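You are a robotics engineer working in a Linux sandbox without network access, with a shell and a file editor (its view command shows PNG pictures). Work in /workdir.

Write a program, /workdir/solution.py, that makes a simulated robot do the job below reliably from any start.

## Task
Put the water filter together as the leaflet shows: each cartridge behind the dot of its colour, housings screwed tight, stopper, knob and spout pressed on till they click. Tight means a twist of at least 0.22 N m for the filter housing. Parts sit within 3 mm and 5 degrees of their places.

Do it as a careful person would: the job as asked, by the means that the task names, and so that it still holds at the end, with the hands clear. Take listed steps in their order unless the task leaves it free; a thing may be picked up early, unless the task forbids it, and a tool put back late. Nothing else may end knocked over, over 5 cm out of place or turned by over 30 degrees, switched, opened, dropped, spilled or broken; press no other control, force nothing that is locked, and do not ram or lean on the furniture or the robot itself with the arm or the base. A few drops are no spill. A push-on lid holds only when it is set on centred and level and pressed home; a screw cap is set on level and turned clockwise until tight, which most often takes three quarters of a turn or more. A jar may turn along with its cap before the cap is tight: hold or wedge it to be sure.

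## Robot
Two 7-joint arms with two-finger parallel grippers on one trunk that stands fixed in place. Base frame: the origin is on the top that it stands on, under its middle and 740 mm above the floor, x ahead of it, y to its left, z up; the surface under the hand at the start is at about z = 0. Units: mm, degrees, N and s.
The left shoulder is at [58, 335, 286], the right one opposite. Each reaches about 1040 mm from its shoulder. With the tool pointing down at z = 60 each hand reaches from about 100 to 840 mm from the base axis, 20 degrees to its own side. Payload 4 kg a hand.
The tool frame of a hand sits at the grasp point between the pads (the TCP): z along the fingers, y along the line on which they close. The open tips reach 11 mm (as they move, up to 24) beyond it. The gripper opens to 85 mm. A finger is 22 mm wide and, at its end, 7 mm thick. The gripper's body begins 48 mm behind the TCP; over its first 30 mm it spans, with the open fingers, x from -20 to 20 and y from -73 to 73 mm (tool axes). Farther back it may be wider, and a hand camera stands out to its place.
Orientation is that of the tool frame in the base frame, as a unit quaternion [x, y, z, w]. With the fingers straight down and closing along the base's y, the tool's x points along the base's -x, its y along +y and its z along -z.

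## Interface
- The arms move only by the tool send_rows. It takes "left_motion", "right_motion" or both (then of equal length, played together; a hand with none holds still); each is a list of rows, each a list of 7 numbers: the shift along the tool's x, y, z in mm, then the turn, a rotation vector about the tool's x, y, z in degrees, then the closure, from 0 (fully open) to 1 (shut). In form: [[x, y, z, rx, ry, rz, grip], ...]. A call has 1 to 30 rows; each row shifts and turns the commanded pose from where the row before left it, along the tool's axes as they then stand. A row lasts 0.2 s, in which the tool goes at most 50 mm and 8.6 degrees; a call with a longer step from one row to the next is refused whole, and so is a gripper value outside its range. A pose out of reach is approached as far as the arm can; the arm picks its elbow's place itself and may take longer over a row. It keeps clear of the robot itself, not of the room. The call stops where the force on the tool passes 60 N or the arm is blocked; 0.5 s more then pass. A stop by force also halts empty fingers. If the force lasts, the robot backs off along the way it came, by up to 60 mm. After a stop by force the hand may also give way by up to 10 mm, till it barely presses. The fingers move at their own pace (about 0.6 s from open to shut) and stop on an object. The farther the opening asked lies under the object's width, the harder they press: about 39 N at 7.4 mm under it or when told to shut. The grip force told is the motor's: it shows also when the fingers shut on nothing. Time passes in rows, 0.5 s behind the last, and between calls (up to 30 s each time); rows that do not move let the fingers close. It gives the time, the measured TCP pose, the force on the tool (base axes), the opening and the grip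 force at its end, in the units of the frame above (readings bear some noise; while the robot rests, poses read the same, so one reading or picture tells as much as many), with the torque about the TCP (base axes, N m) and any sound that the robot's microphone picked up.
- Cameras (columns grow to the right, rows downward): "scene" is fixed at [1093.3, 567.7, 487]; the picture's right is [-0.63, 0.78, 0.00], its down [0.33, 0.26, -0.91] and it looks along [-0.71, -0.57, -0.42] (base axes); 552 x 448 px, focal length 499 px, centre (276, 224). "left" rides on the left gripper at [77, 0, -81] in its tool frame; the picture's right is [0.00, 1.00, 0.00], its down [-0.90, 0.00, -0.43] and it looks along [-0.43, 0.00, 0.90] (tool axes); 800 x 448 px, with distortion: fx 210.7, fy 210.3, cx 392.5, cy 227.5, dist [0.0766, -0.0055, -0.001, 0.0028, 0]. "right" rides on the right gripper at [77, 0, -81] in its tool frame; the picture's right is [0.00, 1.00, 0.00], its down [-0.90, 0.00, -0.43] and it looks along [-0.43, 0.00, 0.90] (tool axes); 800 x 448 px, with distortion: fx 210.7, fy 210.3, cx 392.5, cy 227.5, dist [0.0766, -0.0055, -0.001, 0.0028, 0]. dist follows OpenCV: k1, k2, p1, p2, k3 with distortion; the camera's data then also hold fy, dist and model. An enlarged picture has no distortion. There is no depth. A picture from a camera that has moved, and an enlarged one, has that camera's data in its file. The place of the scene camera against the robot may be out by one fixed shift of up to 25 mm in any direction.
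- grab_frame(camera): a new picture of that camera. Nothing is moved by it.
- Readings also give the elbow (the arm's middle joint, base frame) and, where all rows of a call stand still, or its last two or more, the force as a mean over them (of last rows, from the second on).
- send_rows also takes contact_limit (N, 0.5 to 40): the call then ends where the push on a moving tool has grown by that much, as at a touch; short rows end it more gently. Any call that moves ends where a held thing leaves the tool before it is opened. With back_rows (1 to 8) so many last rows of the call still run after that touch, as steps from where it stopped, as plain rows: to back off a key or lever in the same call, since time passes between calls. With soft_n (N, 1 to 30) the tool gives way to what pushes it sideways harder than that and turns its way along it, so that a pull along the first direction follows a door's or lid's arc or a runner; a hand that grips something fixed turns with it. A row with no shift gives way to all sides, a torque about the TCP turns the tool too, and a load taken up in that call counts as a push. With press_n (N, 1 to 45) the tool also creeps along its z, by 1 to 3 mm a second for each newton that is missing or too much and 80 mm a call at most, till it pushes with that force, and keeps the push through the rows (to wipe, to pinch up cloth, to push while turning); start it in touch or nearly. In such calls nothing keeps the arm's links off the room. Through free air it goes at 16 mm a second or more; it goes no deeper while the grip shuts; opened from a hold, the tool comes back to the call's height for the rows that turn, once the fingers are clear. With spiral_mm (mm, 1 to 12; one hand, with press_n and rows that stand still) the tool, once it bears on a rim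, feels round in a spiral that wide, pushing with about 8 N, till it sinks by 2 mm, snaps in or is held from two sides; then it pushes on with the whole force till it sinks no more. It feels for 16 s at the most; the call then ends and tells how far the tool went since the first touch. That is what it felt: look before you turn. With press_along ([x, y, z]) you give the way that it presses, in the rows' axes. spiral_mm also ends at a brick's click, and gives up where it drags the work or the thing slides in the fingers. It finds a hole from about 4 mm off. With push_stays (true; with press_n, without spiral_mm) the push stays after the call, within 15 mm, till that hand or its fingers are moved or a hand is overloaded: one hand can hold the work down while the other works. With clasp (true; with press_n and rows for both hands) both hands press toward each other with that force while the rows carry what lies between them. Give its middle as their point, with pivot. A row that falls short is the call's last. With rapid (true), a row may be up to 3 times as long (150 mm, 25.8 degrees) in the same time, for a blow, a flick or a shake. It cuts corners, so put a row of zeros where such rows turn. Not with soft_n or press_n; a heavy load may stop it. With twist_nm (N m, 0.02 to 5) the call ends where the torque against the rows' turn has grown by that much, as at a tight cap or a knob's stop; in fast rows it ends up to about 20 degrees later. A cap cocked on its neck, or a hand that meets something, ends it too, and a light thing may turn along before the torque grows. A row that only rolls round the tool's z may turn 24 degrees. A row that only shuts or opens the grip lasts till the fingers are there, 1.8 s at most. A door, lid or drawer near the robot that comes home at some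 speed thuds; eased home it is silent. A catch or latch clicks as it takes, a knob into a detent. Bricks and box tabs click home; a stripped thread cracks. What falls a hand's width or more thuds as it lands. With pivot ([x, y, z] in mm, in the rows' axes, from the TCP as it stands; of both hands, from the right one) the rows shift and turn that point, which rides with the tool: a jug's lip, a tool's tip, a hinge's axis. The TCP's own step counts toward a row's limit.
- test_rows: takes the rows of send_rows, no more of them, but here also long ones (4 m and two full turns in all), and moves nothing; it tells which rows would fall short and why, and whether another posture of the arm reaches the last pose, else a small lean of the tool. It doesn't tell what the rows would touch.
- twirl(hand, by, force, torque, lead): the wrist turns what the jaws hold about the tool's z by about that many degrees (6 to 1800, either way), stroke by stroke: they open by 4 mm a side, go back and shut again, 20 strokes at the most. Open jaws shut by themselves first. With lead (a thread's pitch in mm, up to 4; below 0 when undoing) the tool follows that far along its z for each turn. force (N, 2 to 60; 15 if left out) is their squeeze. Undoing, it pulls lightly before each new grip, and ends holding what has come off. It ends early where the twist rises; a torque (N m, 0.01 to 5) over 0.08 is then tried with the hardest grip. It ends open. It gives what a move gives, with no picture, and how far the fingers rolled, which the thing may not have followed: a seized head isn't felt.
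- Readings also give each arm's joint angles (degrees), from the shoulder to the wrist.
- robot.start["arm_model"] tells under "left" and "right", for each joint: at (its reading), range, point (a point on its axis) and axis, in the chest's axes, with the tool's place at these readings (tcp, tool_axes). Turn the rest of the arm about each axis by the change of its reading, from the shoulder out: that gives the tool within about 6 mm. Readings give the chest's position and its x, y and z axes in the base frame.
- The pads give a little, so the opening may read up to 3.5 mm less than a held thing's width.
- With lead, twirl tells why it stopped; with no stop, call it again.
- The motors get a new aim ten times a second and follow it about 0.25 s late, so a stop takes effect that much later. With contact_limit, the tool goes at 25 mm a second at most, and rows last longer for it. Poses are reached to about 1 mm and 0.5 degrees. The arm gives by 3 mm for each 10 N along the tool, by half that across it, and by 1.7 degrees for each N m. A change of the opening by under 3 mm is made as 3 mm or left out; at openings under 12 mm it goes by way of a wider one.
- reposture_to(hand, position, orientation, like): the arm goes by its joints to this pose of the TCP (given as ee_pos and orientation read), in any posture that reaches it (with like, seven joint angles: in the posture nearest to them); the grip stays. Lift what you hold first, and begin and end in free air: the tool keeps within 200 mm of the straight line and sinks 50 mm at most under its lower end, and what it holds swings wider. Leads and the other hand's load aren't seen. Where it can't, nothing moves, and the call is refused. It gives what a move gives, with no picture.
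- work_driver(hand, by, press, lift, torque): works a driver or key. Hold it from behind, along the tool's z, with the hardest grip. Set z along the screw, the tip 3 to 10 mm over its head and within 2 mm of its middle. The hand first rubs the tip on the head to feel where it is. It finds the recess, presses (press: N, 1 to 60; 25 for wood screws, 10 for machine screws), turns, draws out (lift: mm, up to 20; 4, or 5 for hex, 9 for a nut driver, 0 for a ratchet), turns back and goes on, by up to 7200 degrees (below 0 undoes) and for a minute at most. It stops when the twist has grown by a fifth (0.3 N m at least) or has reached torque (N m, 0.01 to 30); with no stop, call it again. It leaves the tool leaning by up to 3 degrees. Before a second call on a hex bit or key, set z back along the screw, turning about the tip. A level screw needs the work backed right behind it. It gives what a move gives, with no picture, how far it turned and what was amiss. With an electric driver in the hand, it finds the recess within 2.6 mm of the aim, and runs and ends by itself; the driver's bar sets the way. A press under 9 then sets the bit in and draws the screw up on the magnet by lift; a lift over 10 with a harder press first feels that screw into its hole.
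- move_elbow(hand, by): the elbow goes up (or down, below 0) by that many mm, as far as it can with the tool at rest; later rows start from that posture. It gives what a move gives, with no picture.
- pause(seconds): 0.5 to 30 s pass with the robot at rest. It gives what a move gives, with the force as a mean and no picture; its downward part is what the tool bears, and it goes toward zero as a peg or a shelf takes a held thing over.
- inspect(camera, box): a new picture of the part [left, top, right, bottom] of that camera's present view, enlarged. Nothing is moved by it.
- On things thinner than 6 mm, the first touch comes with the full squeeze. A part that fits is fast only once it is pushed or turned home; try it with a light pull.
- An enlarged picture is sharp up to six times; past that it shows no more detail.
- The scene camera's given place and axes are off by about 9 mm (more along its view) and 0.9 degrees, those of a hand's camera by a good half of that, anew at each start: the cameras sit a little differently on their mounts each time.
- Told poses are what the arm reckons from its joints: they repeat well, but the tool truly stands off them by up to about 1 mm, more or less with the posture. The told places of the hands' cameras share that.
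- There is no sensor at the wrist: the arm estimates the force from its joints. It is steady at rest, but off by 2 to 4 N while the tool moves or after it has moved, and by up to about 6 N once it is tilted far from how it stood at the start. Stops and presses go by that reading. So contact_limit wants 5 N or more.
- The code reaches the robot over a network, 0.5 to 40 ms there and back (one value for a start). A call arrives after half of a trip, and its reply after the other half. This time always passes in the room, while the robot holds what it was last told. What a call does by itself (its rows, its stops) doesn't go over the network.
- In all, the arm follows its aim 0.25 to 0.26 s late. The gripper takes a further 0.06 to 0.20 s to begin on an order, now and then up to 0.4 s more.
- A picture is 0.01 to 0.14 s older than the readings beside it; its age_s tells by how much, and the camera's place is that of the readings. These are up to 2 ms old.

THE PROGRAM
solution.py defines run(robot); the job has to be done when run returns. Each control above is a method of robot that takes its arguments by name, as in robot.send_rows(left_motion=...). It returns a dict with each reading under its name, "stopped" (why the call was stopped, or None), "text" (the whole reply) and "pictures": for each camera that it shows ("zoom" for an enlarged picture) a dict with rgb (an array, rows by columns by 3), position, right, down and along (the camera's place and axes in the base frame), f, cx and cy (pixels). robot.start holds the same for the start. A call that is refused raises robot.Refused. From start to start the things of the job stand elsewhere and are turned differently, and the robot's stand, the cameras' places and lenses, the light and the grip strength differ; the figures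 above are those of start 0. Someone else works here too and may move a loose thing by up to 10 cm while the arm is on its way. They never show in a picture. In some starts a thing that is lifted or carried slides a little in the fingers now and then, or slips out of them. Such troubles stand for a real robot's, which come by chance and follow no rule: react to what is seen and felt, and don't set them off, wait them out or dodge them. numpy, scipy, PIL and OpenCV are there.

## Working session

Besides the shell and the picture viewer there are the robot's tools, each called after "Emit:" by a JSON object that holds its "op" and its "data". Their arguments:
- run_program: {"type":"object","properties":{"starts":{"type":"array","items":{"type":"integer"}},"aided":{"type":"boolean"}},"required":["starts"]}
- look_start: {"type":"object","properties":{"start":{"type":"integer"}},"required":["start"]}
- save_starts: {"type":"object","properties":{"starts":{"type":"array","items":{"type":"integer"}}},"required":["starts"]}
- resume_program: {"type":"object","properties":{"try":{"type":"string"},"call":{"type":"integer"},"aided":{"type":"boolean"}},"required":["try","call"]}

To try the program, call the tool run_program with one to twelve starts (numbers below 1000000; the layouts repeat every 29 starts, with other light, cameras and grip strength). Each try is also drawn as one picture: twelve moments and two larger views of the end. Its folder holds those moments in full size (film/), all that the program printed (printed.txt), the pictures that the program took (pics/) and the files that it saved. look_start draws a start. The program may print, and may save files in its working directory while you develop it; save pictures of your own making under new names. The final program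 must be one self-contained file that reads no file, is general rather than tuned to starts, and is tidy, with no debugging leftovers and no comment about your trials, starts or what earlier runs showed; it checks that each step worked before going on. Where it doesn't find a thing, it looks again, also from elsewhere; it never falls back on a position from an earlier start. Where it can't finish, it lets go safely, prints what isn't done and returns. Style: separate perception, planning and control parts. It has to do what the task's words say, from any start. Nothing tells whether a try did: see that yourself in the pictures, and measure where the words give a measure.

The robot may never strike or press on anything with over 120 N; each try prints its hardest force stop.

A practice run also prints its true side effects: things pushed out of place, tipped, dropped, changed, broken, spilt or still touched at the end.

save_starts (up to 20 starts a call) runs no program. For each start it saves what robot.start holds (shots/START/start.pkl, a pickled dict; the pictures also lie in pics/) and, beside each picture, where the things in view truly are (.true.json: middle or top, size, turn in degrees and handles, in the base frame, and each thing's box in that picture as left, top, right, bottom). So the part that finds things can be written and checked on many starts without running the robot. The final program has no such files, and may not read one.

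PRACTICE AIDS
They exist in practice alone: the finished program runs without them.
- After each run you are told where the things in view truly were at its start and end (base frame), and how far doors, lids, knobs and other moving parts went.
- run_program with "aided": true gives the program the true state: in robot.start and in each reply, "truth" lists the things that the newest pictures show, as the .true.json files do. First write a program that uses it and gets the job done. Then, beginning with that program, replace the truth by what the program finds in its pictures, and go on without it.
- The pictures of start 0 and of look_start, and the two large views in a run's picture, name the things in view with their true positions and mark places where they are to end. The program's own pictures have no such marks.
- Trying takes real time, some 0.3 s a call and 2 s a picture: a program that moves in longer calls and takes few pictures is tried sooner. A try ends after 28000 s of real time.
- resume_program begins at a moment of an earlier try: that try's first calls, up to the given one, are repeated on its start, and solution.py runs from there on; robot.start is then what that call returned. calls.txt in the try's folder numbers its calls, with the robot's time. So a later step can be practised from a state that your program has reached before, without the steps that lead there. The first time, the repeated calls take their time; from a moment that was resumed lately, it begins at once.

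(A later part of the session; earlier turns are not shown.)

```bash
cd /workdir && wc -l src/*.py dev/*.py && cat dev/b.sh && ls runs | tail -30
```

```text
   164 src/00_head.py
    57 src/10_models.py
    71 src/11_kinds.py
   107 src/12_kin.py
   182 src/20_views.py
   100 src/21_base.py
   154 src/22_fit.py
   178 src/23_scene.py
   154 src/31_world.py
   227 src/32_grips.py
   120 src/40_control.py
   179 src/41_looking.py
   242 src/42_handling.py
   183 src/50_job.py
  2118 dev/_sol.py
    43 dev/dbg.py
     7 dev/e1.py
     7 dev/ed.py
    92 dev/ex_common.py
    22 dev/ex_tail.py
    57 dev/exlib.py
    52 dev/geo.py
    14 dev/layouts.py
    33 dev/lib.py
   126 dev/log.py
   165 dev/mock.py
    14 dev/mont.py
    13 dev/p1.py
    23 dev/plot.py
    17 dev/plot2.py
    12 dev/qs.py
    13 dev/rings.py
    11 dev/showfit.py
     8 dev/slides.py
    19 dev/sum.py
    12 dev/t1.py
    25 dev/t10.py
    19 dev/t11.py
    19 dev/t12.py
    10 dev/t13.py
    23 dev/t14.py
     9 dev/t15.py
    24 dev/t16.py
    30 dev/t17.py
    10 dev/t18.py
    12 dev/t19.py
    19 dev/t2.py
    12 dev/t20.py
    10 dev/t21.py
    18 dev/t22.py
     9 dev/t23.py
    23 dev/t3.py
    37 dev/t4.py
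    15 dev/t5.py
    13 dev/t6.py
     9 dev/t7.py
    31 dev/t8.py
    24 dev/t9.py
  5397 total
cd /workdir; cat src/[0-9]*.py dev/log.py > solution.py; [ -n "$1" ] && echo "$1" >> solution.py; python3 -c "import ast;ast.parse(open('solution.py').read())"
015_start63
015_start68
016_start58
016_start60
016_start63
016_start68
017_start58
017_start60
017_start63
017_start68
018_start58
019_start100
019_start103
019_start109
019_start114
019_start88
019_start90
019_start91
019_start92
019_start98
019_start99
020_start100
020_start103
020_start109
020_start88
020_start91
020_start98
020_start99
021_start88
023_start88
```

```bash
cd /workdir && cat src/00_head.py src/10_models.py src/11_kinds.py
```

```text
"""Assembles the water filter: knob and stopper, rings, cartridges, housings, spout.

The file has four parts: geometry helpers, perception, planning and control;
the job at the end strings them together. Units are mm, degrees and N.
"""
import heapq
import math
from collections import Counter
from dataclasses import dataclass, field, replace
from functools import cached_property
from itertools import permutations, product

import cv2
import numpy as np
from scipy.ndimage import gaussian_filter1d, maximum_filter
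from scipy.optimize import least_squares
from scipy.sparse.csgraph import dijkstra
from scipy.spatial.transform import Rotation

# ======================================================================
# Geometry helpers
# ======================================================================

EX, EY, EZ = np.eye(3)
HANDS = ("left", "right")


def other_hand(hand):
    return HANDS[1 - HANDS.index(hand)]


def unit(v):
    v = np.asarray(v, float)
    return v / np.maximum(np.linalg.norm(v, axis=-1, keepdims=True), 1e-9)


def turn(axis, degrees):
    """Rotation matrix about an axis."""
    return Rotation.from_rotvec(unit(axis) * degrees, degrees=True).as_matrix()


def rotvec(matrix):
    return Rotation.from_matrix(matrix).as_rotvec(degrees=True)


def from_rotvec(vector):
    return Rotation.from_rotvec(vector, degrees=True).as_matrix()


def heading(v):
    return np.degrees(np.arctan2(v[1], v[0]))


def angle_between(a, b):
    return np.degrees(np.arccos(np.clip(unit(a) @ unit(b), -1, 1)))


def align(a, b):
    """Smallest rotation that takes direction a to direction b."""
    axis = np.cross(a, b)
    if np.linalg.norm(axis) < 1e-9:
        axis = np.cross(a, EX if abs(unit(a)[0]) < 0.9 else EY)
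    return turn(axis, angle_between(a, b))


@dataclass
class Pose:
    p: np.ndarray
    R: np.ndarray = field(default_factory=lambda: np.eye(3))

    def __post_init__(self):
        self.p = np.asarray(self.p, float)

    def __matmul__(self, other):
        return Pose(self.p + self.R @ other.p, self.R @ other.R)

    def inv(self):
        return Pose(-self.R.T @ self.p, self.R.T)

    def apply(self, points):
        return np.asarray(points, float) @ self.R.T + self.p

    def local(self, points):
        return (np.asarray(points, float) - self.p) @ self.R

    def shifted(self, by):
        return Pose(self.p + by, self.R)

    def turned(self, rotation, about):
        """The pose after a rotation about a point, both given in the outer frame."""
        return Pose(about + rotation @ (self.p - about), rotation @ self.R)

    def raised(self, by):
        return self.shifted(EZ * by)

    def backed(self, by):
        """The pose drawn back along its own z."""
        return self.shifted(-self.z * by)

    def toward(self, other, share):
        return Pose(self.p + share * (other.p - self.p),
                    self.R @ from_rotvec(share * rotvec(self.R.T @ other.R)))

    def gap(self, other):
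        """Distance and angle to another pose."""
        return np.linalg.norm(other.p - self.p), np.linalg.norm(rotvec(self.R.T @ other.R))

    @property
    def z(self):
        return self.R[:, 2]


def tool_down(yaw, pitch=0.0, roll=0.0):
    """Tool orientation, fingers down; pitch leans it about the closing line, roll across it."""
    return turn(EZ, yaw) @ np.diag([-1.0, 1.0, -1.0]) @ turn(EX, roll) @ turn(EY, pitch)


def flat_pose(x, y, yaw, z=0.0):
    return Pose([x, y, z], turn(EZ, yaw))


def circle(radius, count):
    angles = np.arange(count) * 2 * np.pi / count
    return radius * np.c_[np.cos(angles), np.sin(angles), np.zeros(count)]


@dataclass
class Solid:
    """A box, or a cylinder along its own z that may be bored through, given by half sizes."""
    pose: Pose
    half: tuple
    round: bool = False
    bore: float = -np.inf

    def placed(self, pose):
        return replace(self, pose=pose @ self.pose)

    def distance(self, points):
        local = np.abs(self.pose.local(points))
        x, y, z = local[..., 0], local[..., 1], local[..., 2]
        if self.round:
            radius = np.hypot(x, y)
            gaps = np.maximum(radius - self.half[0], self.bore - radius), z - self.half[2]
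        else:
            gaps = x - self.half[0], y - self.half[1], z - self.half[2]
        return np.sqrt(sum(np.maximum(gap, 0) ** 2 for gap in gaps)) + np.minimum(np.maximum.reduce(gaps), 0)


def rod(a, b, radius, bore=-np.inf):
    a, b = np.asarray(a, float), np.asarray(b, float)
    return Solid(Pose((a + b) / 2, align(EZ, b - a)), (radius, radius, np.linalg.norm(b - a) / 2), True, bore)


def clearance(solids, centres, radii, enough=60.0):
    """Least distance of each set of spheres from the solids, told up to `enough`."""
    least = np.full(centres.shape[:-2], enough)
    flat = centres.reshape(-1, 3)
    middles = np.array([solid.pose.p for solid in solids]).reshape(-1, 3)
    away = np.linalg.norm(middles - middles.clip(flat.min(0), flat.max(0)), axis=1) - np.max(radii)
    for solid, gap in zip(solids, away):
        if gap < math.hypot(*solid.half) + enough:
            least = np.minimum(least, (solid.distance(centres) - radii).min(-1))
    return least


# ======================================================================
# Shapes of the kit and of the gripper
# ======================================================================

# The filter's base, in its own frame: origin on the table under its middle,
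# x toward the spout's end, y toward the wall.
DECK = 30.0
BASE_HALF = np.array([165.0, 65.0])
BOSSES = np.array([[-115.0, 15.0], [-25.0, 15.0], [65.0, 15.0]])
DOTS = BOSSES - [0.0, 58.0]
DRAIN_HOLE = np.array([-70.0, -43.0])
SPOUT_HOLE = np.array([135.0, 28.0])
TAP_STEM = np.array([135.0, -36.0])
MARKS = [(dot, 10.2) for dot in DOTS] + [(DRAIN_HOLE, 9.2), (SPOUT_HOLE, 9.2)]
BOSS_RADIUS, BOSS_TOP, SPIGOT_TOP, STEM_TOP = 21.5, 44.0, 60.0, 41.0
BACK_WALL, SIDE_WALL = 385.0, -630.0

FULL_OPENING = 85.0


def room_solids(base):
    """Table, walls, the robot's mast and the filter's base."""
    solids = [Solid(Pose([0, 0, -500]), (3000, 3000, 500)),
              Solid(base @ Pose([0, BACK_WALL + 500, 0]), (3000, 500, 3000)),
              Solid(base @ Pose([SIDE_WALL - 500, 0, 0]), (500, 3000, 3000)),
              rod([0, 0, 0], [0, 0, 70], 49), Solid(Pose([-22, 0, 80]), (105, 30, 20)),
              rod([0, 0, 90], [-240, 0, 1090], 26),
              Solid(base.raised(DECK / 2), (*BASE_HALF, DECK / 2)),
              Solid(base.raised(3), (BASE_HALF[0] + 24, 12, 3)),
              rod(base.apply([*TAP_STEM, DECK]), base.apply([*TAP_STEM, STEM_TOP]), 3.5)]
    for boss in BOSSES:
        foot = base.apply([*boss, DECK])
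        solids += [rod(foot, base.apply([*boss, BOSS_TOP]), BOSS_RADIUS),
                   rod(foot, base.apply([*boss, SPIGOT_TOP]), 5)]
    return solids


def fingertip(opening):
    """How far the fingertips reach beyond the TCP at an opening."""
    return np.sqrt(57.1 ** 2 - (opening / 2 - 4.9) ** 2) - 32.0


def hand_spheres(opening):
    """The gripper with its camera as rows of x, y, z, radius in the tool frame."""
    tip, y = fingertip(opening), opening / 2
    knuckle = np.array([0, 59, -63 - 24 * opening / FULL_OPENING])
    elbow = np.array([0, y + 21, tip - 52])
    finger = [[x, y + 3.6, tip - z, 3.6] for x in (-7.5, 0, 7.5) for z in (3.6, 10)]
    finger += [[x, y + 5.5, tip - z, 5.5] for x in (-6, 6) for z in (19, 29)]
    finger += [[x, y + 12, tip - 40, 11] for x in (-4, 4)]
    finger += [[*elbow, 13], [*(elbow + knuckle) / 2, 13], [*knuckle, 14], [0, 18, -69, 21]]
    body = [[0, 0, -100, 39], [0, 0, -135, 41], [82, 0, -90, 23], [55, 0, -118, 17],
            [52, 22, -162, 28], [52, -22, -162, 28], [0, 0, -175, 48]]
    finger = np.array(finger, float)
    return np.vstack([finger, finger * [1, -1, 1, 1], body])


@dataclass(eq=False)
class Kind:
    """Shape and colour of a thing in its own frame: origin under its middle, z up as it is mounted."""
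    name: str
    colour: str
    solids: list
    rims: list = ()         # circles about z that show as edges: (z, radius)
    reversible: bool = False
    round: bool = True

    @cached_property
    def skin(self):
        """Points all over a thing made of cylinders."""
        return np.vstack([solid.pose.apply(circle(solid.half[0], 4 + int(solid.half[0] / 3.5)) + EZ * z)
                          for solid in self.solids
                          for z in np.linspace(-1, 1, 2 + int(solid.half[2] / 12)) * solid.half[2]])

    @cached_property
    def middle(self):
        return np.average([solid.pose.p for solid in self.solids], 0, [np.prod(solid.half) for solid in self.solids])

    @cached_property
    def hull(self):
        """Points on the thing that span it."""
        square = np.array([[1, 1, 0], [1, -1, 0], [-1, -1, 0], [-1, 1, 0]])
        return np.vstack([solid.pose.apply(((circle(1, 12) if solid.round else square) + EZ * end) * solid.half)
                          for solid in self.solids for end in (-1, 1)])


def stack(*discs):
    """Cylinders about z from (radius, bottom, top)."""
    return [rod(EZ * bottom, EZ * top, radius) for radius, bottom, top in discs]


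ARCH_RADIUS, ARCH_HEIGHT = 22.2, 97.8


def spout_arch():
    bends = np.radians(np.arange(0, 181, 36))
    arch = ARCH_RADIUS * np.c_[1 - np.cos(bends), 0 * bends, np.sin(bends)] + ARCH_HEIGHT * EZ
    line = [[0, 0, 38], *arch, [2 * ARCH_RADIUS, 0, 85]]
    return [rod(a, b, 4.6) for a, b in zip(line, line[1:])]


KNOB = Kind("knob", "grey", stack((14.5, 0, 19), (12.8, 19, 21)), [(0, 14.5), (18.7, 14.3), (21, 12.1), (0, 3.6)])
STOPPER = Kind("stopper", "red", stack((3.8, 0, 11), (8.9, 11, 27.6), (7.6, 27.6, 29)),
               [(11, 8.9), (27.6, 8.6), (29, 7.2)])
RING = Kind("ring", "red", [rod([0, 0, 0], [0, 0, 4], 28.1, 22.3)],
            [(z, radius) for z in (0.7, 3.3) for radius in (28.0, 22.4)], True)
CARTRIDGES = {colour: Kind(colour + " cartridge", colour, stack((17.8, 0, 88)),
                           [(0, 17.9), (88, 17.9), (0, 7.5), (88, 7.5), (0.6, 5.3), (87.4, 5.3)], True)
              for colour in ("white", "black", "orange")}
HOUSING = Kind("housing", "blue", stack((28.6, 0, 17), (26.3, 17, 107), (16.4, 107, 123.5)),
               [(0, 28.6), (16.6, 28.6), (0, 22.6), (102, 26.6), (106.2, 26.4), (107.8, 25), (123.8, 15.3)])
SPOUT = Kind("spout", "any", stack((3.8, 0, 11), (16, 11, 16.5), (10.6, 16.5, 38)) + spout_arch(),
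             [(11, 16), (16.5, 16), (37, 10.5)], round=False)
BLOCK = Kind("block", "wood", [Solid(Pose([0, 0, 11]), (60, 35, 11))], round=False)
BOARD = Kind("board", "wood", [Solid(Pose([0, 0, 4]), (115, 40, 4))]
             + [Solid(Pose([0, y, 12.5]), (105, 2.5, 4.5)) for y in (-12, 12)], round=False)
LEAFLET = Kind("leaflet", "white", [Solid(Pose([0, 0, 0], turn(EX, -27)) @ Pose([0, 1, 148.5]), (210, 1, 148.5))],
               round=False)
KIT = [LEAFLET, BLOCK, BOARD, *[HOUSING] * 3, *CARTRIDGES.values(), *[RING] * 3, STOPPER, SPOUT, KNOB]

# What holds a part at the start, and at which height.
HOLDERS = {RING: (BOARD, 17.0), STOPPER: (BLOCK, 11.0), SPOUT: (BLOCK, 11.0)}

# Heights of a part's foot on the base: where it may first touch, where it is let go or fastened from, where it ends.
LEVELS = {KNOB: (41.0, 31.0, 30.0), STOPPER: (30.0, 20.0, 19.0), SPOUT: (30.0, 20.0, 19.0), RING: (46.0, 44.6, 30.0),
          HOUSING: (132.0, 40.0, 34.0), **{kind: (60.0, 44.0, 44.0) for kind in CARTRIDGES.values()}}
```

```bash
cd /workdir && cat src/12_kin.py src/20_views.py src/21_base.py
```

```text
# ======================================================================
# Shape of an arm
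# ======================================================================

# Layer i of CROSS gives component i of the cross product of a and b as `a @ layer @ b`.
CROSS = np.cross(np.eye(3)[:, None], np.eye(3)).transpose(2, 0, 1)


def spin(axis, radians):
    """Rotation matrices about unit axes for an array of angles."""
    k = np.einsum("ijk,...j->...ik", CROSS, axis)
    s, c = np.sin(radians)[..., None, None], np.cos(radians)[..., None, None]
    return np.eye(3) + s * k + (1 - c) * (k @ k)


def zyz_angles(R, flip):
    """Z-Y-Z Euler angles of rotation matrices; flip (+1 or -1) is the middle angle's sign."""
    return np.degrees(np.stack([np.arctan2(flip * R[:, 1, 2], flip * R[:, 0, 2]),
                                flip * np.arccos(np.clip(R[:, 2, 2], -1, 1)),
                                np.arctan2(flip * R[:, 2, 1], -flip * R[:, 2, 0])], 1))


class Arm:
    """Forward and inverse kinematics of one arm, for many postures at once."""

    def __init__(self, model, chest):
        self.points = chest.apply(model["point"])
        self.axes = unit(model["axis"]) @ chest.R.T
        self.tool = chest @ Pose(model["tcp"], np.array(model["tool_axes"]).T)
        self.low, self.high = np.array(model["range"], float).T
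        points, axes, tcp, R = self.forward(-np.array([model["at"]], float))
        self.points, self.axes = points[0], axes[0]
        self.tool = Pose(tcp[0], Rotation.from_matrix(R[0]).as_matrix())
        self.shoulder = self.points[1]
        self.upper = self.points[3, 2] - self.points[1, 2]
        self.fore = self.points[5, 2] - self.points[3, 2]
        self.hand = self.tool.p[2] - self.points[5, 2]
        self.signs = np.sign(self.axes.sum(1))

    def forward(self, q):
        """Joint points, joint axes, tool position and tool orientation."""
        R = spin(self.axes, np.radians(q))
        for joint in range(1, 7):
            R[:, joint] = R[:, joint - 1] @ R[:, joint]
        links = np.diff(self.points, axis=0, append=[self.tool.p])
        links, axes = (np.einsum("njab,jb->nja", R, vectors) for vectors in (links, self.axes))
        ends = self.points[0] + links.cumsum(1)
        return ends - links, axes, ends[:, 6], R[:, 6] @ self.tool.R

    def pose(self, q):
        _, _, tcp, R = self.forward(np.array([q], float))
        return Pose(tcp[0], R[0])

    def settle(self, q, p, R, rounds=3):
        """Least joint change that brings postures q to the poses; also the remaining error."""
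        lever = 300.0
        for _ in range(rounds):
            points, axes, tcp, now = self.forward(q)
            twist = Rotation.from_matrix(R @ now.transpose(0, 2, 1)).as_rotvec()
            error = np.concatenate([p - tcp, lever * twist], 1)
            J = np.concatenate([np.cross(axes, tcp[:, None] - points), lever * axes], 2)
            step = J @ np.linalg.solve(J.transpose(0, 2, 1) @ J + 9 * np.eye(6), error[..., None])
            q = q + np.degrees(step[..., 0]).clip(-15, 15)
        return q, np.linalg.norm(error, axis=1)

    def postures(self, pose, swivels=np.arange(-75, 76, 15)):
        """Postures with the elbow above or beside the arm that reach a pose."""
        span = pose.p - self.hand * pose.z - self.shoulder
        d = np.linalg.norm(span)
        if not abs(self.upper - self.fore) + 1 < d < self.upper + self.fore - 2:
            return np.zeros((0, 7))
        n = span / d
        along = (self.upper ** 2 - self.fore ** 2 + d * d) / (2 * d)
        up = unit(EZ - n * n[2])
        elbow = along * n + np.sqrt(self.upper ** 2 - along ** 2) * (spin(n, np.radians(swivels)) @ up)
        z = unit(elbow)
        fore = unit(span - elbow)
        bend = np.arccos(np.clip((z * fore).sum(1), -1, 1))
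        x = unit(fore - z * np.cos(bend)[:, None])
        upper = np.stack([x, np.cross(z, x), z], 2)
        wrist = (upper @ spin(EY, bend)).transpose(0, 2, 1) @ pose.R @ self.tool.R.T
        q = np.concatenate([np.c_[zyz_angles(upper, a), np.degrees(bend), zyz_angles(wrist, b)]
                            for a in (1, -1) for b in (1, -1)]) * self.signs
        q = q[self.margin(q) > 0]
        if not len(q):
            return q
        q, error = self.settle(q, pose.p, pose.R)
        return q[(error < 1.5) & (self.margin(q) > 0)]

    def margin(self, q):
        """Degrees to the nearest joint limit."""
        return np.minimum(q - self.low, self.high - q).min(-1)

    def follow(self, q, start, end):
        """Postures along a straight tool move, and whether each arm keeps up."""
        distance, angle = start.gap(end)
        steps = int(max(1, np.ceil(distance / 25), np.ceil(angle / 10)))
        path, keeps_up = [], np.ones(len(q), bool)
        for share in np.arange(1, steps + 1) / steps:
            pose = start.toward(end, share)
            q, error = self.settle(q, pose.p, pose.R)
            keeps_up &= error < 1.5
            path.append(q)
        return np.stack(path, 1), keeps_up


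# ======================================================================
# Perception: pictures
# ======================================================================

def ramp(values, low, high):
    return np.clip((values - low) / (high - low), 0, 1)


def sample(image, pixels):
    """Interpolated values of a picture at pixels; 0 outside."""
    flat = pixels.reshape(-1, 2)
    padded = np.zeros((-(-len(flat) // 1024), 1024, 2), np.float32)
    padded.reshape(-1, 2)[:len(flat)] = flat
    values = cv2.remap(image, padded, None, cv2.INTER_LINEAR).reshape(-1, *image.shape[2:])
    return values[:len(flat)].reshape(*pixels.shape[:-1], *image.shape[2:])


def colour_match(rgb, colour):
    """How well each pixel of a picture fits a colour's name, from 0 to 1."""
    hue, saturation, value = np.moveaxis(cv2.cvtColor(rgb, cv2.COLOR_RGB2HSV), -1, 0)

    def near(centre, width):
        return ramp(np.abs((hue - centre + 180) % 360 - 180), width + 8, width) * ramp(value, 15, 30)

    plain = ramp(saturation * value / (value + 30), 0.3, 0.18)
    return {"blue": lambda: near(214, 16) * ramp(saturation, 0.12, 0.25),
            "red": lambda: near(2, 9) * ramp(saturation, 0.2, 0.35),
            "orange": lambda: near(24, 9) * ramp(saturation, 0.5, 0.68),
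            "wood": lambda: near(31, 10) * ramp(saturation, 0.2, 0.35),
            "white": lambda: plain * ramp(value, 100, 150),
            "black": lambda: plain * ramp(value, 90, 50),
            "grey": lambda: plain * ramp(value, 200, 160),
            "any": lambda: np.ones_like(value)}[colour]()


@dataclass(eq=False)
class View:
    """A picture with the pose and lens of its camera; `free` is 0 where the fingers cover it."""
    rgb: np.ndarray
    pose: Pose
    focal: np.ndarray
    centre: np.ndarray
    dist: np.ndarray = None
    free: np.ndarray = None
    maps: dict = field(default_factory=dict, init=False)

    @property
    def size(self):
        return np.array(self.rgb.shape[1::-1])

    def project(self, points, pose=None):
        """Pixels of points; those behind the camera or far off its axis land far outside."""
        local = (pose or self.pose).local(points)
        depth = np.maximum(local[..., 2], 1e-6)
        x, y = local[..., 0] / depth, local[..., 1] / depth
        if self.dist is not None:
            k1, k2, p1, p2, k3 = self.dist
            x, y = x.clip(-9, 9), y.clip(-9, 9)
            r2 = np.minimum(x * x + y * y, 6.0)
            k = 1 + r2 * (k1 + r2 * (k2 + r2 * k3))
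            x, y = (x * k + 2 * p1 * x * y + p2 * (r2 + 2 * x * x),
                    y * k + 2 * p2 * x * y + p1 * (r2 + 2 * y * y))
        return (np.stack([x, y], -1) * self.focal + self.centre).clip(-9999, 9999)

    def sees(self, points):
        return sample(self.free, self.project(points)) > 0.99

    def pixel_size(self, point):
        """Millimetres per pixel at a point."""
        return max(self.pose.local(point)[2], 20.0) / self.focal[0]

    def plan(self, frame, half, step, image):
        """A picture of this view as seen from straight above a frame's x-y plane; y grows with the rows."""
        x, y = (np.arange(-h, h + step / 2, step) for h in half)
        grid = np.stack([*np.meshgrid(x, y), np.zeros((len(y), len(x)))], -1)
        return cv2.remap(image, self.project(frame.apply(grid)).astype(np.float32), None, cv2.INTER_LINEAR)

    def overhead(self, frame, half=(720, 520), step=2.0):
        """The view as if the camera looked straight down on a frame's x-y plane."""
        if "overhead" not in self.maps:
            eye = frame.local(self.pose.p)
            rgb, free = (self.plan(frame, half, step, image)[::-1].copy() for image in (self.rgb, self.free))
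            centre = (np.array(half) + eye[:2] * [1, -1]) / step
            rows, columns = np.indices(free.shape)
            steep = np.hypot(columns - centre[0], rows - centre[1]) < 1.9 * eye[2] / step
            free = cv2.erode(((free > 0.99) & steep).astype(np.float32), np.ones((5, 5)), borderValue=0)
            self.maps["overhead"] = View(rgb, Pose(self.pose.p, frame.R * [1, -1, -1]),
                                         np.full(2, eye[2] / step), centre, free=free)
        return self.maps["overhead"]

    def reduced(self, times):
        """The view at half its size, that many times over."""
        if times <= 0:
            return self
        if "half" not in self.maps:
            rgb, free = (cv2.resize(image[:image.shape[0] // 2 * 2, :image.shape[1] // 2 * 2], None, fx=0.5, fy=0.5,
                                    interpolation=cv2.INTER_AREA) for image in (self.rgb, self.free))
            self.maps["half"] = replace(self, rgb=rgb, free=free, focal=self.focal / 2, centre=self.centre / 2 - 0.25)
        return self.maps["half"].reduced(times - 1)

    def colour(self, name):
        if self.maps.get("colour's name") != name:
            self.maps["colour"] = colour_match(cv2.GaussianBlur(self.rgb, (0, 0), 0.7), name) * self.free
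            self.maps["colour's name"] = name
        return self.maps["colour"]

    def edges(self, blur):
        """Edges of any contrast as unit vectors at twice their normal's angle, and `free`, as three layers."""
        if blur not in self.maps:
            image = cv2.GaussianBlur(np.sqrt(self.rgb + 8), (0, 0), 0.7)
            gx, gy = (cv2.Scharr(image, -1, *order) / 32 for order in ((1, 0), (0, 1)))
            xx, yy, xy = (gx * gx).sum(2), (gy * gy).sum(2), (gx * gy).sum(2)
            floor = np.clip(6 * np.median((xx + yy)[self.free > 0]), 0.006, 0.06) if self.free.any() else 1.0
            scale = self.free / (cv2.GaussianBlur(xx + yy, (0, 0), 2) + floor)
            layers = cv2.GaussianBlur(np.dstack([xx - yy, 2 * xy]) * scale[..., None], (0, 0), blur)
            layers *= 0.5 * np.hypot(blur, 0.9)
            layers /= np.maximum(np.linalg.norm(layers, axis=2, keepdims=True) / 1.2, 1)
            self.maps[blur] = np.dstack([layers, self.free]).astype(np.float32)
        return self.maps[blur]


@dataclass(eq=False)
class Shot:
    """A picture from a hand's camera with that arm's readings, all as the robot tells them."""
    picture: dict
    hand: str
    tool: Pose
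    joints: np.ndarray
    opening: float

    @cached_property
    def camera(self):
        axes = np.c_[self.picture["right"], self.picture["down"], self.picture["along"]]
        return Pose(self.picture["position"], Rotation.from_matrix(axes).as_matrix())


def finger_mask(view, tool, opening):
    """A picture that is 0 where the gripper covers a view."""
    tip, y = fingertip(opening), opening / 2
    limbs = [[(x, b, z) for x in (-12, 12) for b, z in
              ((y - 0.5, tip + 1), (y + 9, tip + 1), (y - 0.5, tip - 40), (y + 17, tip - 30))],
             [(x, b, z) for x in (-20, 20) for b, z in
              ((y - 1, tip - 38), (y + 17, tip - 28), (y + 36, tip - 48), (76, -60), (8, -65))],
             [(x, b, z) for x in (-22, 22) for b in (-35, 35) for z in (-46, -62)]]
    mask = np.pad(np.ones(view.size[::-1] - 4, np.uint8), 2)
    for limb, side in product(limbs, (1, -1)):
        pixels = view.project(tool.apply(np.array(limb) * [1, side, 1]))
        cv2.fillConvexPoly(mask, cv2.convexHull(pixels.astype(np.int32)), 0)
    return mask.astype(np.float32)


# Usual size of the errors in a camera's place (mm), its axes and its arm's joint readings (degrees).
USUAL_ERRORS = np.array([5, 5, 8] + [0.7] * 3 + [0.09] * 7)


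@dataclass
class Calibration:
    """How an arm and its camera differ from what the robot tells of them."""
    arm: Arm
    errors: np.ndarray = field(default_factory=lambda: 0 * USUAL_ERRORS)
    gains: np.ndarray = field(default_factory=lambda: np.ones(3))

    @property
    def offset(self):
        return Pose(self.errors[:3], from_rotvec(self.errors[3:6]))

    def correction(self, joints):
        """What takes the told poses of the hand in a posture to the true ones."""
        true, told = map(Pose, *self.arm.forward(np.array([joints + self.errors[6:], joints]))[2:])
        return true @ told.inv()

    def camera(self, shot):
        return self.correction(shot.joints) @ shot.camera @ self.offset

    def view(self, shot):
        picture = shot.picture
        view = View((picture["rgb"] * self.gains).astype(np.float32), self.camera(shot),
                    np.array([picture["f"], picture.get("fy", picture["f"])]),
                    np.array([picture["cx"], picture["cy"]]), picture.get("dist"))
        view.free = finger_mask(view, self.correction(shot.joints) @ shot.tool, shot.opening)
        return view

# ======================================================================
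# Perception: the filter's base and the cameras' true places
# ======================================================================

def base_template(step):
    """The base from above in grey: white deck, dark surround, bosses and marks."""
    x, y = np.meshgrid(np.arange(-184, 184.1, step), np.arange(-84, 84.1, step))
    image = np.where((abs(x) < BASE_HALF[0]) & (abs(y) < BASE_HALF[1]), 220.0, 70.0)
    for (cx, cy), radius in [(boss, 23) for boss in BOSSES] + MARKS:
        image[np.hypot(x - cx, y - cy) < radius] = 120 if radius != MARKS[0][1] else 140
    return cv2.GaussianBlur(image.astype(np.float32), (0, 0), 0.7)


def match_base(view, around, reach, yaws, step):
    """Best match of the base near a pose, as (score, pose)."""
    template, grey = base_template(step), view.rgb.min(2)
    half = np.array([184, 84]) + reach
    best = (-1.0, None)
    for yaw in yaws:
        frame = around @ flat_pose(0, 0, yaw)
        scores = cv2.matchTemplate(view.plan(frame.raised(DECK), half, step, grey), template,
                                   cv2.TM_CCOEFF_NORMED)
        _, score, _, place = cv2.minMaxLoc(scores)
        if score > best[0]:
            best = (score, frame @ flat_pose(*(np.array(place) * step - reach), 0))
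    return best


def find_base(views):
    """Rough pose of the base from wide views, or None."""
    score, pose = max((match_base(view, flat_pose(420, 0, 0), 320, range(0, 360, 5), 4) for view in views),
                      key=lambda match: match[0])
    return pose if score > 0.7 else None


def measure_mark(view, centre, radius):
    """Pixel of the middle of a round mark on the deck, or None."""
    spokes, grey = circle(1, 60), view.rgb[..., 1:].sum(2)
    for reach in (4.5, 2.5, 1.5):
        radii = radius + np.arange(-reach, reach, 0.1)
        points = centre + spokes[:, None] * radii[:, None]
        if not view.sees(points).all():
            return None
        rise = gaussian_filter1d(sample(grey, view.project(points)), 3, axis=1, order=1, mode="nearest")
        rim = spokes[:, :2] * radii[rise.argmax(1), None]
        fit = least_squares(lambda c: np.linalg.norm(rim - c[:2], axis=1) - c[2], [0, 0, radius],
                            loss="cauchy", f_scale=0.25)
        centre = centre + [*fit.x[:2], 0]
    if np.median(abs(fit.fun)) > 0.25 or abs(fit.x[2] - radius) > 0.8:
        return None
    return view.project(centre)


def sight_marks(view, base, search):
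    """The base's round marks that a view shows, as rows of their place on the base and their pixel."""
    score, seen = match_base(view, base, 30, np.arange(-4, 4.1, 1), 2) if search else (1, base)
    marks = [(np.array([*mark, DECK + 0.3]), radius) for mark, radius in MARKS if score > 0.55]
    found = [(mark, measure_mark(view, seen.apply(mark), radius)) for mark, radius in marks]
    return np.array([[*mark, *pixel] for mark, pixel in found if pixel is not None]).reshape(-1, 5)


def adjust(shots, base, calibrations, search):
    """Pose of the base and calibrations that fit its marks in the shots, and how many marks each hand has seen."""
    views = [calibrations[shot.hand].view(shot) for shot in shots]
    sightings = [sight_marks(view, base, search) for view in views]

    def unpack(x):
        return flat_pose(*x[:4]), {hand: replace(calibrations[hand], errors=errors)
                                   for hand, errors in zip(HANDS, x[4:].reshape(2, -1))}

    def misfit(x):
        pose, guesses = unpack(x)
        gaps = [(view.project(pose.apply(marks[:, :3]), guesses[shot.hand].camera(shot)) - marks[:, 3:]).ravel()
                * view.pixel_size(base.p) for shot, view, marks in zip(shots, views, sightings)]
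        return np.r_[np.arcsinh(np.concatenate(gaps) / 0.25), x[3] / 0.15, x[4:] / np.tile(USUAL_ERRORS, 2)]

    start = np.r_[base.p[:2], heading(base.R[:, 0]), 0, *(calibrations[hand].errors for hand in HANDS)]
    solved = least_squares(misfit, start, x_scale=np.r_[5, 5, 1, 0.2, USUAL_ERRORS, USUAL_ERRORS], max_nfev=40)
    seen = {hand: sum(len(marks) for shot, marks in zip(shots, sightings) if shot.hand == hand) for hand in HANDS}
    return *unpack(solved.x), seen


def colours_at(views, points):
    """The colours that the views show at points, as rows."""
    return np.vstack([sample(view.rgb, view.project(points))[view.sees(points)] for view in views])


def white_balance(views, base):
    """Colour gains that make the deck neutral."""
    deck = np.array([[x, y, DECK] for x in range(-150, 151, 10) for y in (-59, -22, 52, 58)])
    colours = colours_at(views, base.apply(deck)) + 1
    return 1 / np.median(colours / colours.mean(1, keepdims=True), 0)


def read_dots(views, base):
    """The colour of the dot before each boss."""
    tones = np.array([np.median(colours_at(views, base.apply(circle(4, 8) + [*dot, DECK])), 0) for dot in DOTS])
    paints = {"white": [1, 1, 1], "black": [0.15, 0.15, 0.15], "orange": [1, 0.55, 0.15]}
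    return min(permutations(paints), key=lambda names: np.abs(tones / tones.max() - [paints[n] for n in names]).sum())
```

```bash
cd /workdir && cat src/22_fit.py src/23_scene.py
```

```text
# ======================================================================
# Perception: finding things by their outlines
# ======================================================================

def unhidden(points, eye, solids):
    """Which points can be seen from the eye past the solids."""
    ahead = points[:, None] + unit(eye - points)[:, None] * np.array(
        [0.7, 1.5, 3, 5, 8, 12, 17, 24, 33, 45, 60, 80, 105, 135, 170])[:, None]
    return clearance(solids, ahead, 0.0, enough=0.0) > -0.9


def outline(kind, pose, eye, count):
    """About `count` points and tangents, in the thing's own frame, of the edges seen from the eye."""
    eye, lines = pose.local(eye), []
    for solid in kind.solids:
        if solid.round:
            toward = solid.pose.local(eye) * [1, 1, 0]
            share = solid.half[0] / max(np.linalg.norm(toward), 1e-6)
            if share < 1 and solid.half[2] > 2.5:
                for side in (1, -1):
                    foot = solid.half[0] * (share * unit(toward)
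                                            + side * np.sqrt(1 - share ** 2) * np.cross(EZ, unit(toward)))
                    lines.append(solid.pose.apply([foot - EZ * solid.half[2], foot + EZ * solid.half[2]]))
        else:
            lines += [solid.pose.apply(np.roll([[-1, a, b], [1, a, b]], axis, 1) * solid.half)
                      for axis in range(3) for a in (-1, 1) for b in (-1, 1)]
    length = sum(np.linalg.norm(b - a) for a, b in lines) + sum(2 * np.pi * radius for _, radius in kind.rims)
    spacing, points, tangents = 0.7 * length / count, [], []
    for a, b in lines:
        n = int(round(np.linalg.norm(b - a) / spacing))
        points.append(a + (np.arange(n)[:, None] + 0.5) / max(n, 1) * (b - a))
        tangents.append(np.tile(unit(b - a), (n, 1)))
    for z, radius in kind.rims:
        spokes = circle(1, max(6, int(2 * np.pi * radius / spacing)))
        points.append(radius * spokes + EZ * z)
        tangents.append(np.cross(EZ, spokes))
    points, tangents = np.vstack(points), np.vstack(tangents)
    slant = np.linalg.norm(np.cross(tangents, unit(eye - points)), axis=1)
    keep = unhidden(points, eye, kind.solids) & (slant > 0.25)
    return points[keep], tangents[keep]


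def edge_codes(view, pose, points, tangents):
    """What View.edges holds where an edge runs along each tangent."""
    along = unit(view.project(pose.apply(points + tangents)) - view.project(pose.apply(points)))
    return np.c_[along[:, 1] ** 2 - along[:, 0] ** 2, -2 * along[:, 0] * along[:, 1]].astype(np.float32)


def filling(kind):
    """Points within a thing, where a picture shows its colour."""
    if kind is RING:
        return circle(25.2, 12) + EZ * 2
    hull = kind.hull
    return kind.middle + 0.72 * (hull[::max(1, len(hull) // 12) | 1] - kind.middle)


def scan(kind, overheads, pose, frame, shifts):
    """Scores of a thing shifted over a grid along the frame's x and y."""
    def gather(view, image, points):
        pixels, scale = view.project(points), view.focal[0] / view.pose.local(points)[:, 2:].clip(30)
        columns = np.rint(pixels[:, :1] + scale * shifts).astype(int).clip(0, view.size[0] - 1)
        rows = np.rint(pixels[:, 1:] - scale * shifts).astype(int).clip(0, view.size[1] - 1)
        return image.reshape(-1, *image.shape[2:]).take(columns[:, :, None] + view.size[0] * rows[:, None], 0)

    inner = pose.apply(filling(kind))
    shown = [gather(view, view.free, inner).mean(0) for view in overheads]
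    best = np.argsort([-seen.mean() * unit(view.pose.p - pose.p)[2] for view, seen in zip(overheads, shown)])[:4]
    views = [overheads[i] for i in best if shown[i].max() > 0.5]
    colour = sum(gather(view, view.colour(kind.colour), inner).mean(0) for view in views)
    colour = colour / (sum(shown[i] for i in best) + 0.1)
    if colour.max() < 0.3:
        return 0 * colour
    total, seen = 0, 0.4
    for view in views:
        points, tangents = outline(kind, pose, view.pose.p, 70)
        found = gather(view, view.edges(1.2), pose.apply(points))
        total = total + np.einsum("nxyc,nc->xy", found[..., :2], edge_codes(view, pose, points, tangents)) / len(points)
        seen = seen + found[..., 2].mean(0)
    return total / seen * colour


def search(kind, views, frame, area, rests, count):
    """Likely poses of a thing, best first, among the rests moved about an area (low and high corner) of the frame."""
    step, reach = (12.0, 120.0) if kind is LEAFLET else (3.0, 60.0)
    shifts, found = np.arange(-reach, reach + 1, step / (2 if kind is LEAFLET else 1)), []
    overheads = [view.overhead(frame) for view in views]
    low, high = np.array(area, float)
    tiles = [low[i] + (np.arange(n) + 0.5) * (high - low)[i] / n
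             for i, n in enumerate(np.ceil((high - low) / (2 * reach)).astype(int))]
    for x in tiles[0]:
        for y in tiles[1]:
            poses = [frame @ Pose([x, y, 0]) @ rest for rest in rests]
            scores = np.array([scan(kind, overheads, pose, frame, shifts) for pose in poses])
            best = scores.max(0)
            for i, j in np.argwhere((best == maximum_filter(best, 7)) & (best > 0.1)):
                found.append((best[i, j], poses[scores[:, i, j].argmax()].shifted(frame.R @ [shifts[i], shifts[j], 0])))
    return sorted(found, key=lambda match: -match[0])[:count]


def fit(kind, views, prior, spread, axes, hiders, coarse, fine=0.0):
    """Pose that lays a thing's outline on the edges in the views, and the share of it that lies on one.

    `spread` tells by how many mm and degrees, along and about the given axes, the thing may be off
    `prior`. The search draws poses at random and narrows in on the best, in ever finer pictures.
    """
    chance, middle = np.random.default_rng(0), prior.apply(kind.middle)
    spread, mean, scatter = np.array(spread, float), np.zeros(6), np.eye(6)

    def poses(draws):
        moves = (draws * spread).reshape(-1, 2, 3) @ axes.T
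        turns = from_rotvec(moves[:, 1])
        return middle + moves[:, 0] + turns @ (prior.p - middle), turns @ prior.R

    def prepare(pose, size, blur):
        prepared = []
        for view in views:
            view = view.reduced(int(round(np.log2(max(size, 1e-3) / view.pixel_size(middle)))))
            points, tangents = outline(kind, pose, view.pose.p, 160)
            keep = unhidden(pose.apply(points), view.pose.p, hiders) & view.sees(pose.apply(points))
            if keep.sum() > 12:
                prepared.append((view, view.edges(blur), points[keep], edge_codes(view, pose, points, tangents)[keep]))
        return prepared

    def match(prepared, p, R):
        return np.hstack([(sample(edges, view.project(p[:, None] + points @ R.transpose(0, 2, 1)))[..., :2]
                           * codes).sum(-1) for view, edges, points, codes in prepared])

    pose = prior
    for size, blur in [(coarse, 1.2), (coarse / 2, 1.2), (max(fine, coarse / 4), 0.8)] + [(fine, 0.8)] * (fine > 0):
        prepared = prepare(pose, size, blur)
        if not prepared:
            return prior, 0.0
        for _ in range(5):
            draws = chance.multivariate_normal(mean, scatter, 300)
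            scores = match(prepared, *poses(draws)).mean(1) - 0.02 * np.log1p(draws ** 2).sum(1)
            elite = draws[np.argsort(-scores)[:30]]
            scatter = 0.3 * scatter + 0.7 * (elite - mean).T @ (elite - mean) / len(elite)
            mean = elite.mean(0)
        pose = Pose(*(value[0] for value in poses(mean[None])))
    return pose, float(ramp(match(prepared, pose.p[None], pose.R[None]), 0.1, 0.6).mean())


def fit_closely(kind, views, prior, spread, axes, hiders=()):
    """Like `fit`, for close views: the better of a wide search and of one that stays by the nearest edges."""
    return max((fit(kind, views, prior, spread, axes, hiders, coarse, 0.25) for coarse in (0.9, 2.2)),
               key=lambda result: result[1])


def colour_share(kind, views, pose):
    inner = pose.apply(filling(kind))
    shown = sum(view.sees(inner).sum() for view in views)
    return sum(sample(view.colour(kind.colour), view.project(inner)).sum() for view in views) / (shown + 1e-3)


# ======================================================================
# Perception: the things on the table
# ======================================================================

# Areas are given by their low and high corner in the base's frame.
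TABLE_AREA = np.array([[-600, -360], [600, 240]])
LEAFLET_AREA = np.array([[-100, 40], [200, 260]])
BASE_AREA = np.array([[-179, -59], [179, 59]])

# Matches in wide pictures that leave no doubt, and that are worth a closer look; a match in a close picture.
SURE, LIKELY, PRESENT = 0.5, 0.33, 0.28


@dataclass(eq=False)
class Thing:
    """One thing of the kit; its pose is None while it is not known."""
    kind: Kind
    pose: Pose = None
    quality: float = 0.0
    mounted: bool = False

    @property
    def solids(self):
        return [solid.placed(self.pose) for solid in self.kind.solids]

    @property
    def middle(self):
        return self.pose.apply(self.kind.middle)

    def overlaps(self, solids):
        """Whether the thing's core lies in one of the solids."""
        core = filling(self.kind) if self.kind is RING else np.vstack([filling(self.kind), self.kind.middle])
        return (clearance(solids, self.pose.apply(core)[:, None], 0.0) < -1).mean() > 0.2


def resting(kind, R, level=0.0):
    """Pose of a thing turned by R that rests on a level, its middle over the origin."""
    return Pose([*-(R @ kind.middle)[:2], level - (kind.hull @ R[2]).min()], R)


def standing(kind, level=0.0):
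    yaws = {LEAFLET: range(-18, 19, 3), BLOCK: range(0, 180, 6), BOARD: range(0, 180, 4), SPOUT: range(0, 360, 15)}
    return [resting(kind, turn(EZ, yaw), level) for yaw in yaws.get(kind, [0])]


def fallen(kind, level=0.0):
    """The ways in which a thing may lie."""
    if kind is RING:
        return []
    if kind is SPOUT:
        return [resting(kind, turn(EZ, yaw) @ turn(EY, 90 + slope) @ turn(EZ, side * roll), level)
                for yaw in range(0, 360, 12) for slope, roll in ((6, 90), (8, 116), (-6, 90)) for side in (1, -1)]
    slope = {HOUSING: 1.2, STOPPER: 0.0}.get(kind, 0.0)
    rests = [resting(kind, turn(EZ, yaw) @ turn(EY, 90 + slope), level)
             for yaw in range(0, 180 if kind.reversible else 360, 15)]
    return rests + [resting(kind, turn(EX, 180), level)] * (not kind.reversible)


def freedom(kind, pose, sideways):
    """Spread and axes for `fit` of a thing that rests on something, known to `sideways` mm."""
    if abs(pose.z[2]) > 0.998 or kind is LEAFLET:
        return [sideways, sideways, 0.7, 0.3, 0.3, 0 if kind.round else 1.5 * sideways], np.eye(3)
    level = unit(np.cross(EZ, pose.z))
    return ([sideways, sideways, 0.6 * sideways, sideways, 0 if kind.round else 3 * sideways, 1.5 * sideways],
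            np.c_[level, pose.z, np.cross(level, pose.z)] if abs(pose.z[2]) < 0.5 else np.eye(3))


def best_views(views, point):
    """The few views that show a point largest and most from above."""
    return sorted(views, key=lambda view: view.pixel_size(point) / unit(view.pose.p - point)[2] ** 2
                  + 99 * (not view.sees(point[None])[0]))[:4]


def rate(kind, views, pose, solids):
    """The thing that fits wide views best near a pose."""
    views = best_views(views, pose.apply(kind.middle))
    pose, quality = fit(kind, views, pose, *freedom(kind, pose, 3.0), solids, coarse=4.0)
    return Thing(kind, pose, quality * colour_share(kind, views, pose))


def distinct(things, solids):
    """The things, best first, without those that take up the room of a solid or of a better one."""
    kept = []
    for thing in sorted(things, key=lambda thing: -thing.quality):
        if not thing.overlaps(solids + [solid for other in kept for solid in other.solids]):
            kept.append(thing)
    return kept


class Scene:
    """What is known of the table: the base's pose, the things about it and the pictures they were found in."""

    def __init__(self, base):
        self.base, self.things, self.views = base, [Thing(kind) for kind in KIT], []

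    def of_kind(self, kind):
        return [thing for thing in self.things if thing.kind is kind]

    def solids(self, without=None):
        return room_solids(self.base) + self.thing_solids(without)

    def thing_solids(self, without=None):
        return [solid for thing in self.things if thing.pose and thing is not without for solid in thing.solids]

    def around(self, point, reach):
        return self.base.local(point)[:2] + np.array([[-reach], [reach]])

    def haunts(self, kind, area):
        """Where and how a kind of thing may rest in an area, likeliest first, as (area, rests)."""
        def within(patch):
            return (patch[0] < area[1]).all() and (area[0] < patch[1]).all()

        if kind not in LEVELS:
            yield LEAFLET_AREA if kind is LEAFLET else area, standing(kind)
            return
        holder, level = HOLDERS.get(kind, (None, 0.0))
        for thing in self.of_kind(holder):
            if thing.pose and within(self.around(thing.middle, 119)):
                yield self.around(thing.middle, 119), standing(kind, level)
        yield area, standing(kind)
        yield area, fallen(kind)
        if within(BASE_AREA):
            yield BASE_AREA, standing(kind, LEVELS[kind][1]) + standing(kind, DECK) + fallen(kind, DECK)
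        for thing in self.of_kind(BOARD) + self.of_kind(BLOCK):
            if thing.pose and within(self.around(thing.middle, 119)):
                top = thing.kind.hull[:, 2].max()
                yield self.around(thing.middle, 119), standing(kind, top) + fallen(kind, top)

    def find(self, kind, views, area, least=LIKELY):
        """Searches an area for the missing things of a kind; tells whether all are found."""
        missing, solids, found = [thing for thing in self.of_kind(kind) if not thing.pose], self.solids(), []
        for patch, rests in self.haunts(kind, area):
            if sum(match.quality > SURE for match in found) >= len(missing):
                break
            poses = [pose for _, pose in (search(kind, views, self.base, patch, rests, 40) if rests else [])
                     if not Thing(kind, pose).overlaps(solids)][:3 + 2 * len(missing)]
            found = distinct(found + [rate(kind, views, pose, solids) for pose in poses], solids)
        for thing, match in zip(missing, found):
            if match.quality > least:
                thing.pose, thing.quality = match.pose, match.quality
        return all(thing.pose for thing in missing)

    def survey(self, views):
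        """Searches the table for whatever is missing; the spout, which is slow to match, first by its block."""
        self.views = views
        for kind in dict.fromkeys(KIT):
            block = self.of_kind(BLOCK)[0]
            if not (kind is SPOUT and block.pose and self.find(kind, views, self.around(block.middle, 119))):
                self.find(kind, views, TABLE_AREA)
        for view in views:
            view.maps.clear()

    def in_sight(self, view, thing):
        """Whether a view would show most of a thing, large enough to tell it."""
        points = thing.pose.apply(outline(thing.kind, thing.pose, view.pose.p, 60)[0])
        shown = view.sees(points) & unhidden(points, view.pose.p, self.thing_solids(thing))
        return shown.mean() > 0.75 and view.pixel_size(thing.middle) < 1.9

    def review(self, views, without=None):
        """Follows loose things that the views show to have moved; tells whether any has."""
        moved = False
        for thing in self.things:
            if thing is without or thing.mounted or not thing.pose or thing.kind is LEAFLET:
                continue
            showing = [view for view in views if self.in_sight(view, thing)]
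            if showing and rate(thing.kind, showing, thing.pose, self.solids(thing)).quality < 0.4 * LIKELY:
                before, thing.pose = thing.pose, None
                self.find(thing.kind, views, self.around(before.p, 119), SURE)
                thing.pose = thing.pose or before
                moved |= thing.pose.gap(before)[0] > 5
        return moved

    def is_bare(self, point, radius):
        """Whether the survey saw the table about a point, and the blue hose does not run there."""
        patch = point + np.vstack([circle(radius * share, 24) for share in (0.3, 0.65, 1.0)])
        blue = [sample(view.colour("blue"), view.project(patch)).mean() for view in self.views if view.sees(patch).all()]
        return bool(blue) and min(blue) < 0.03
```

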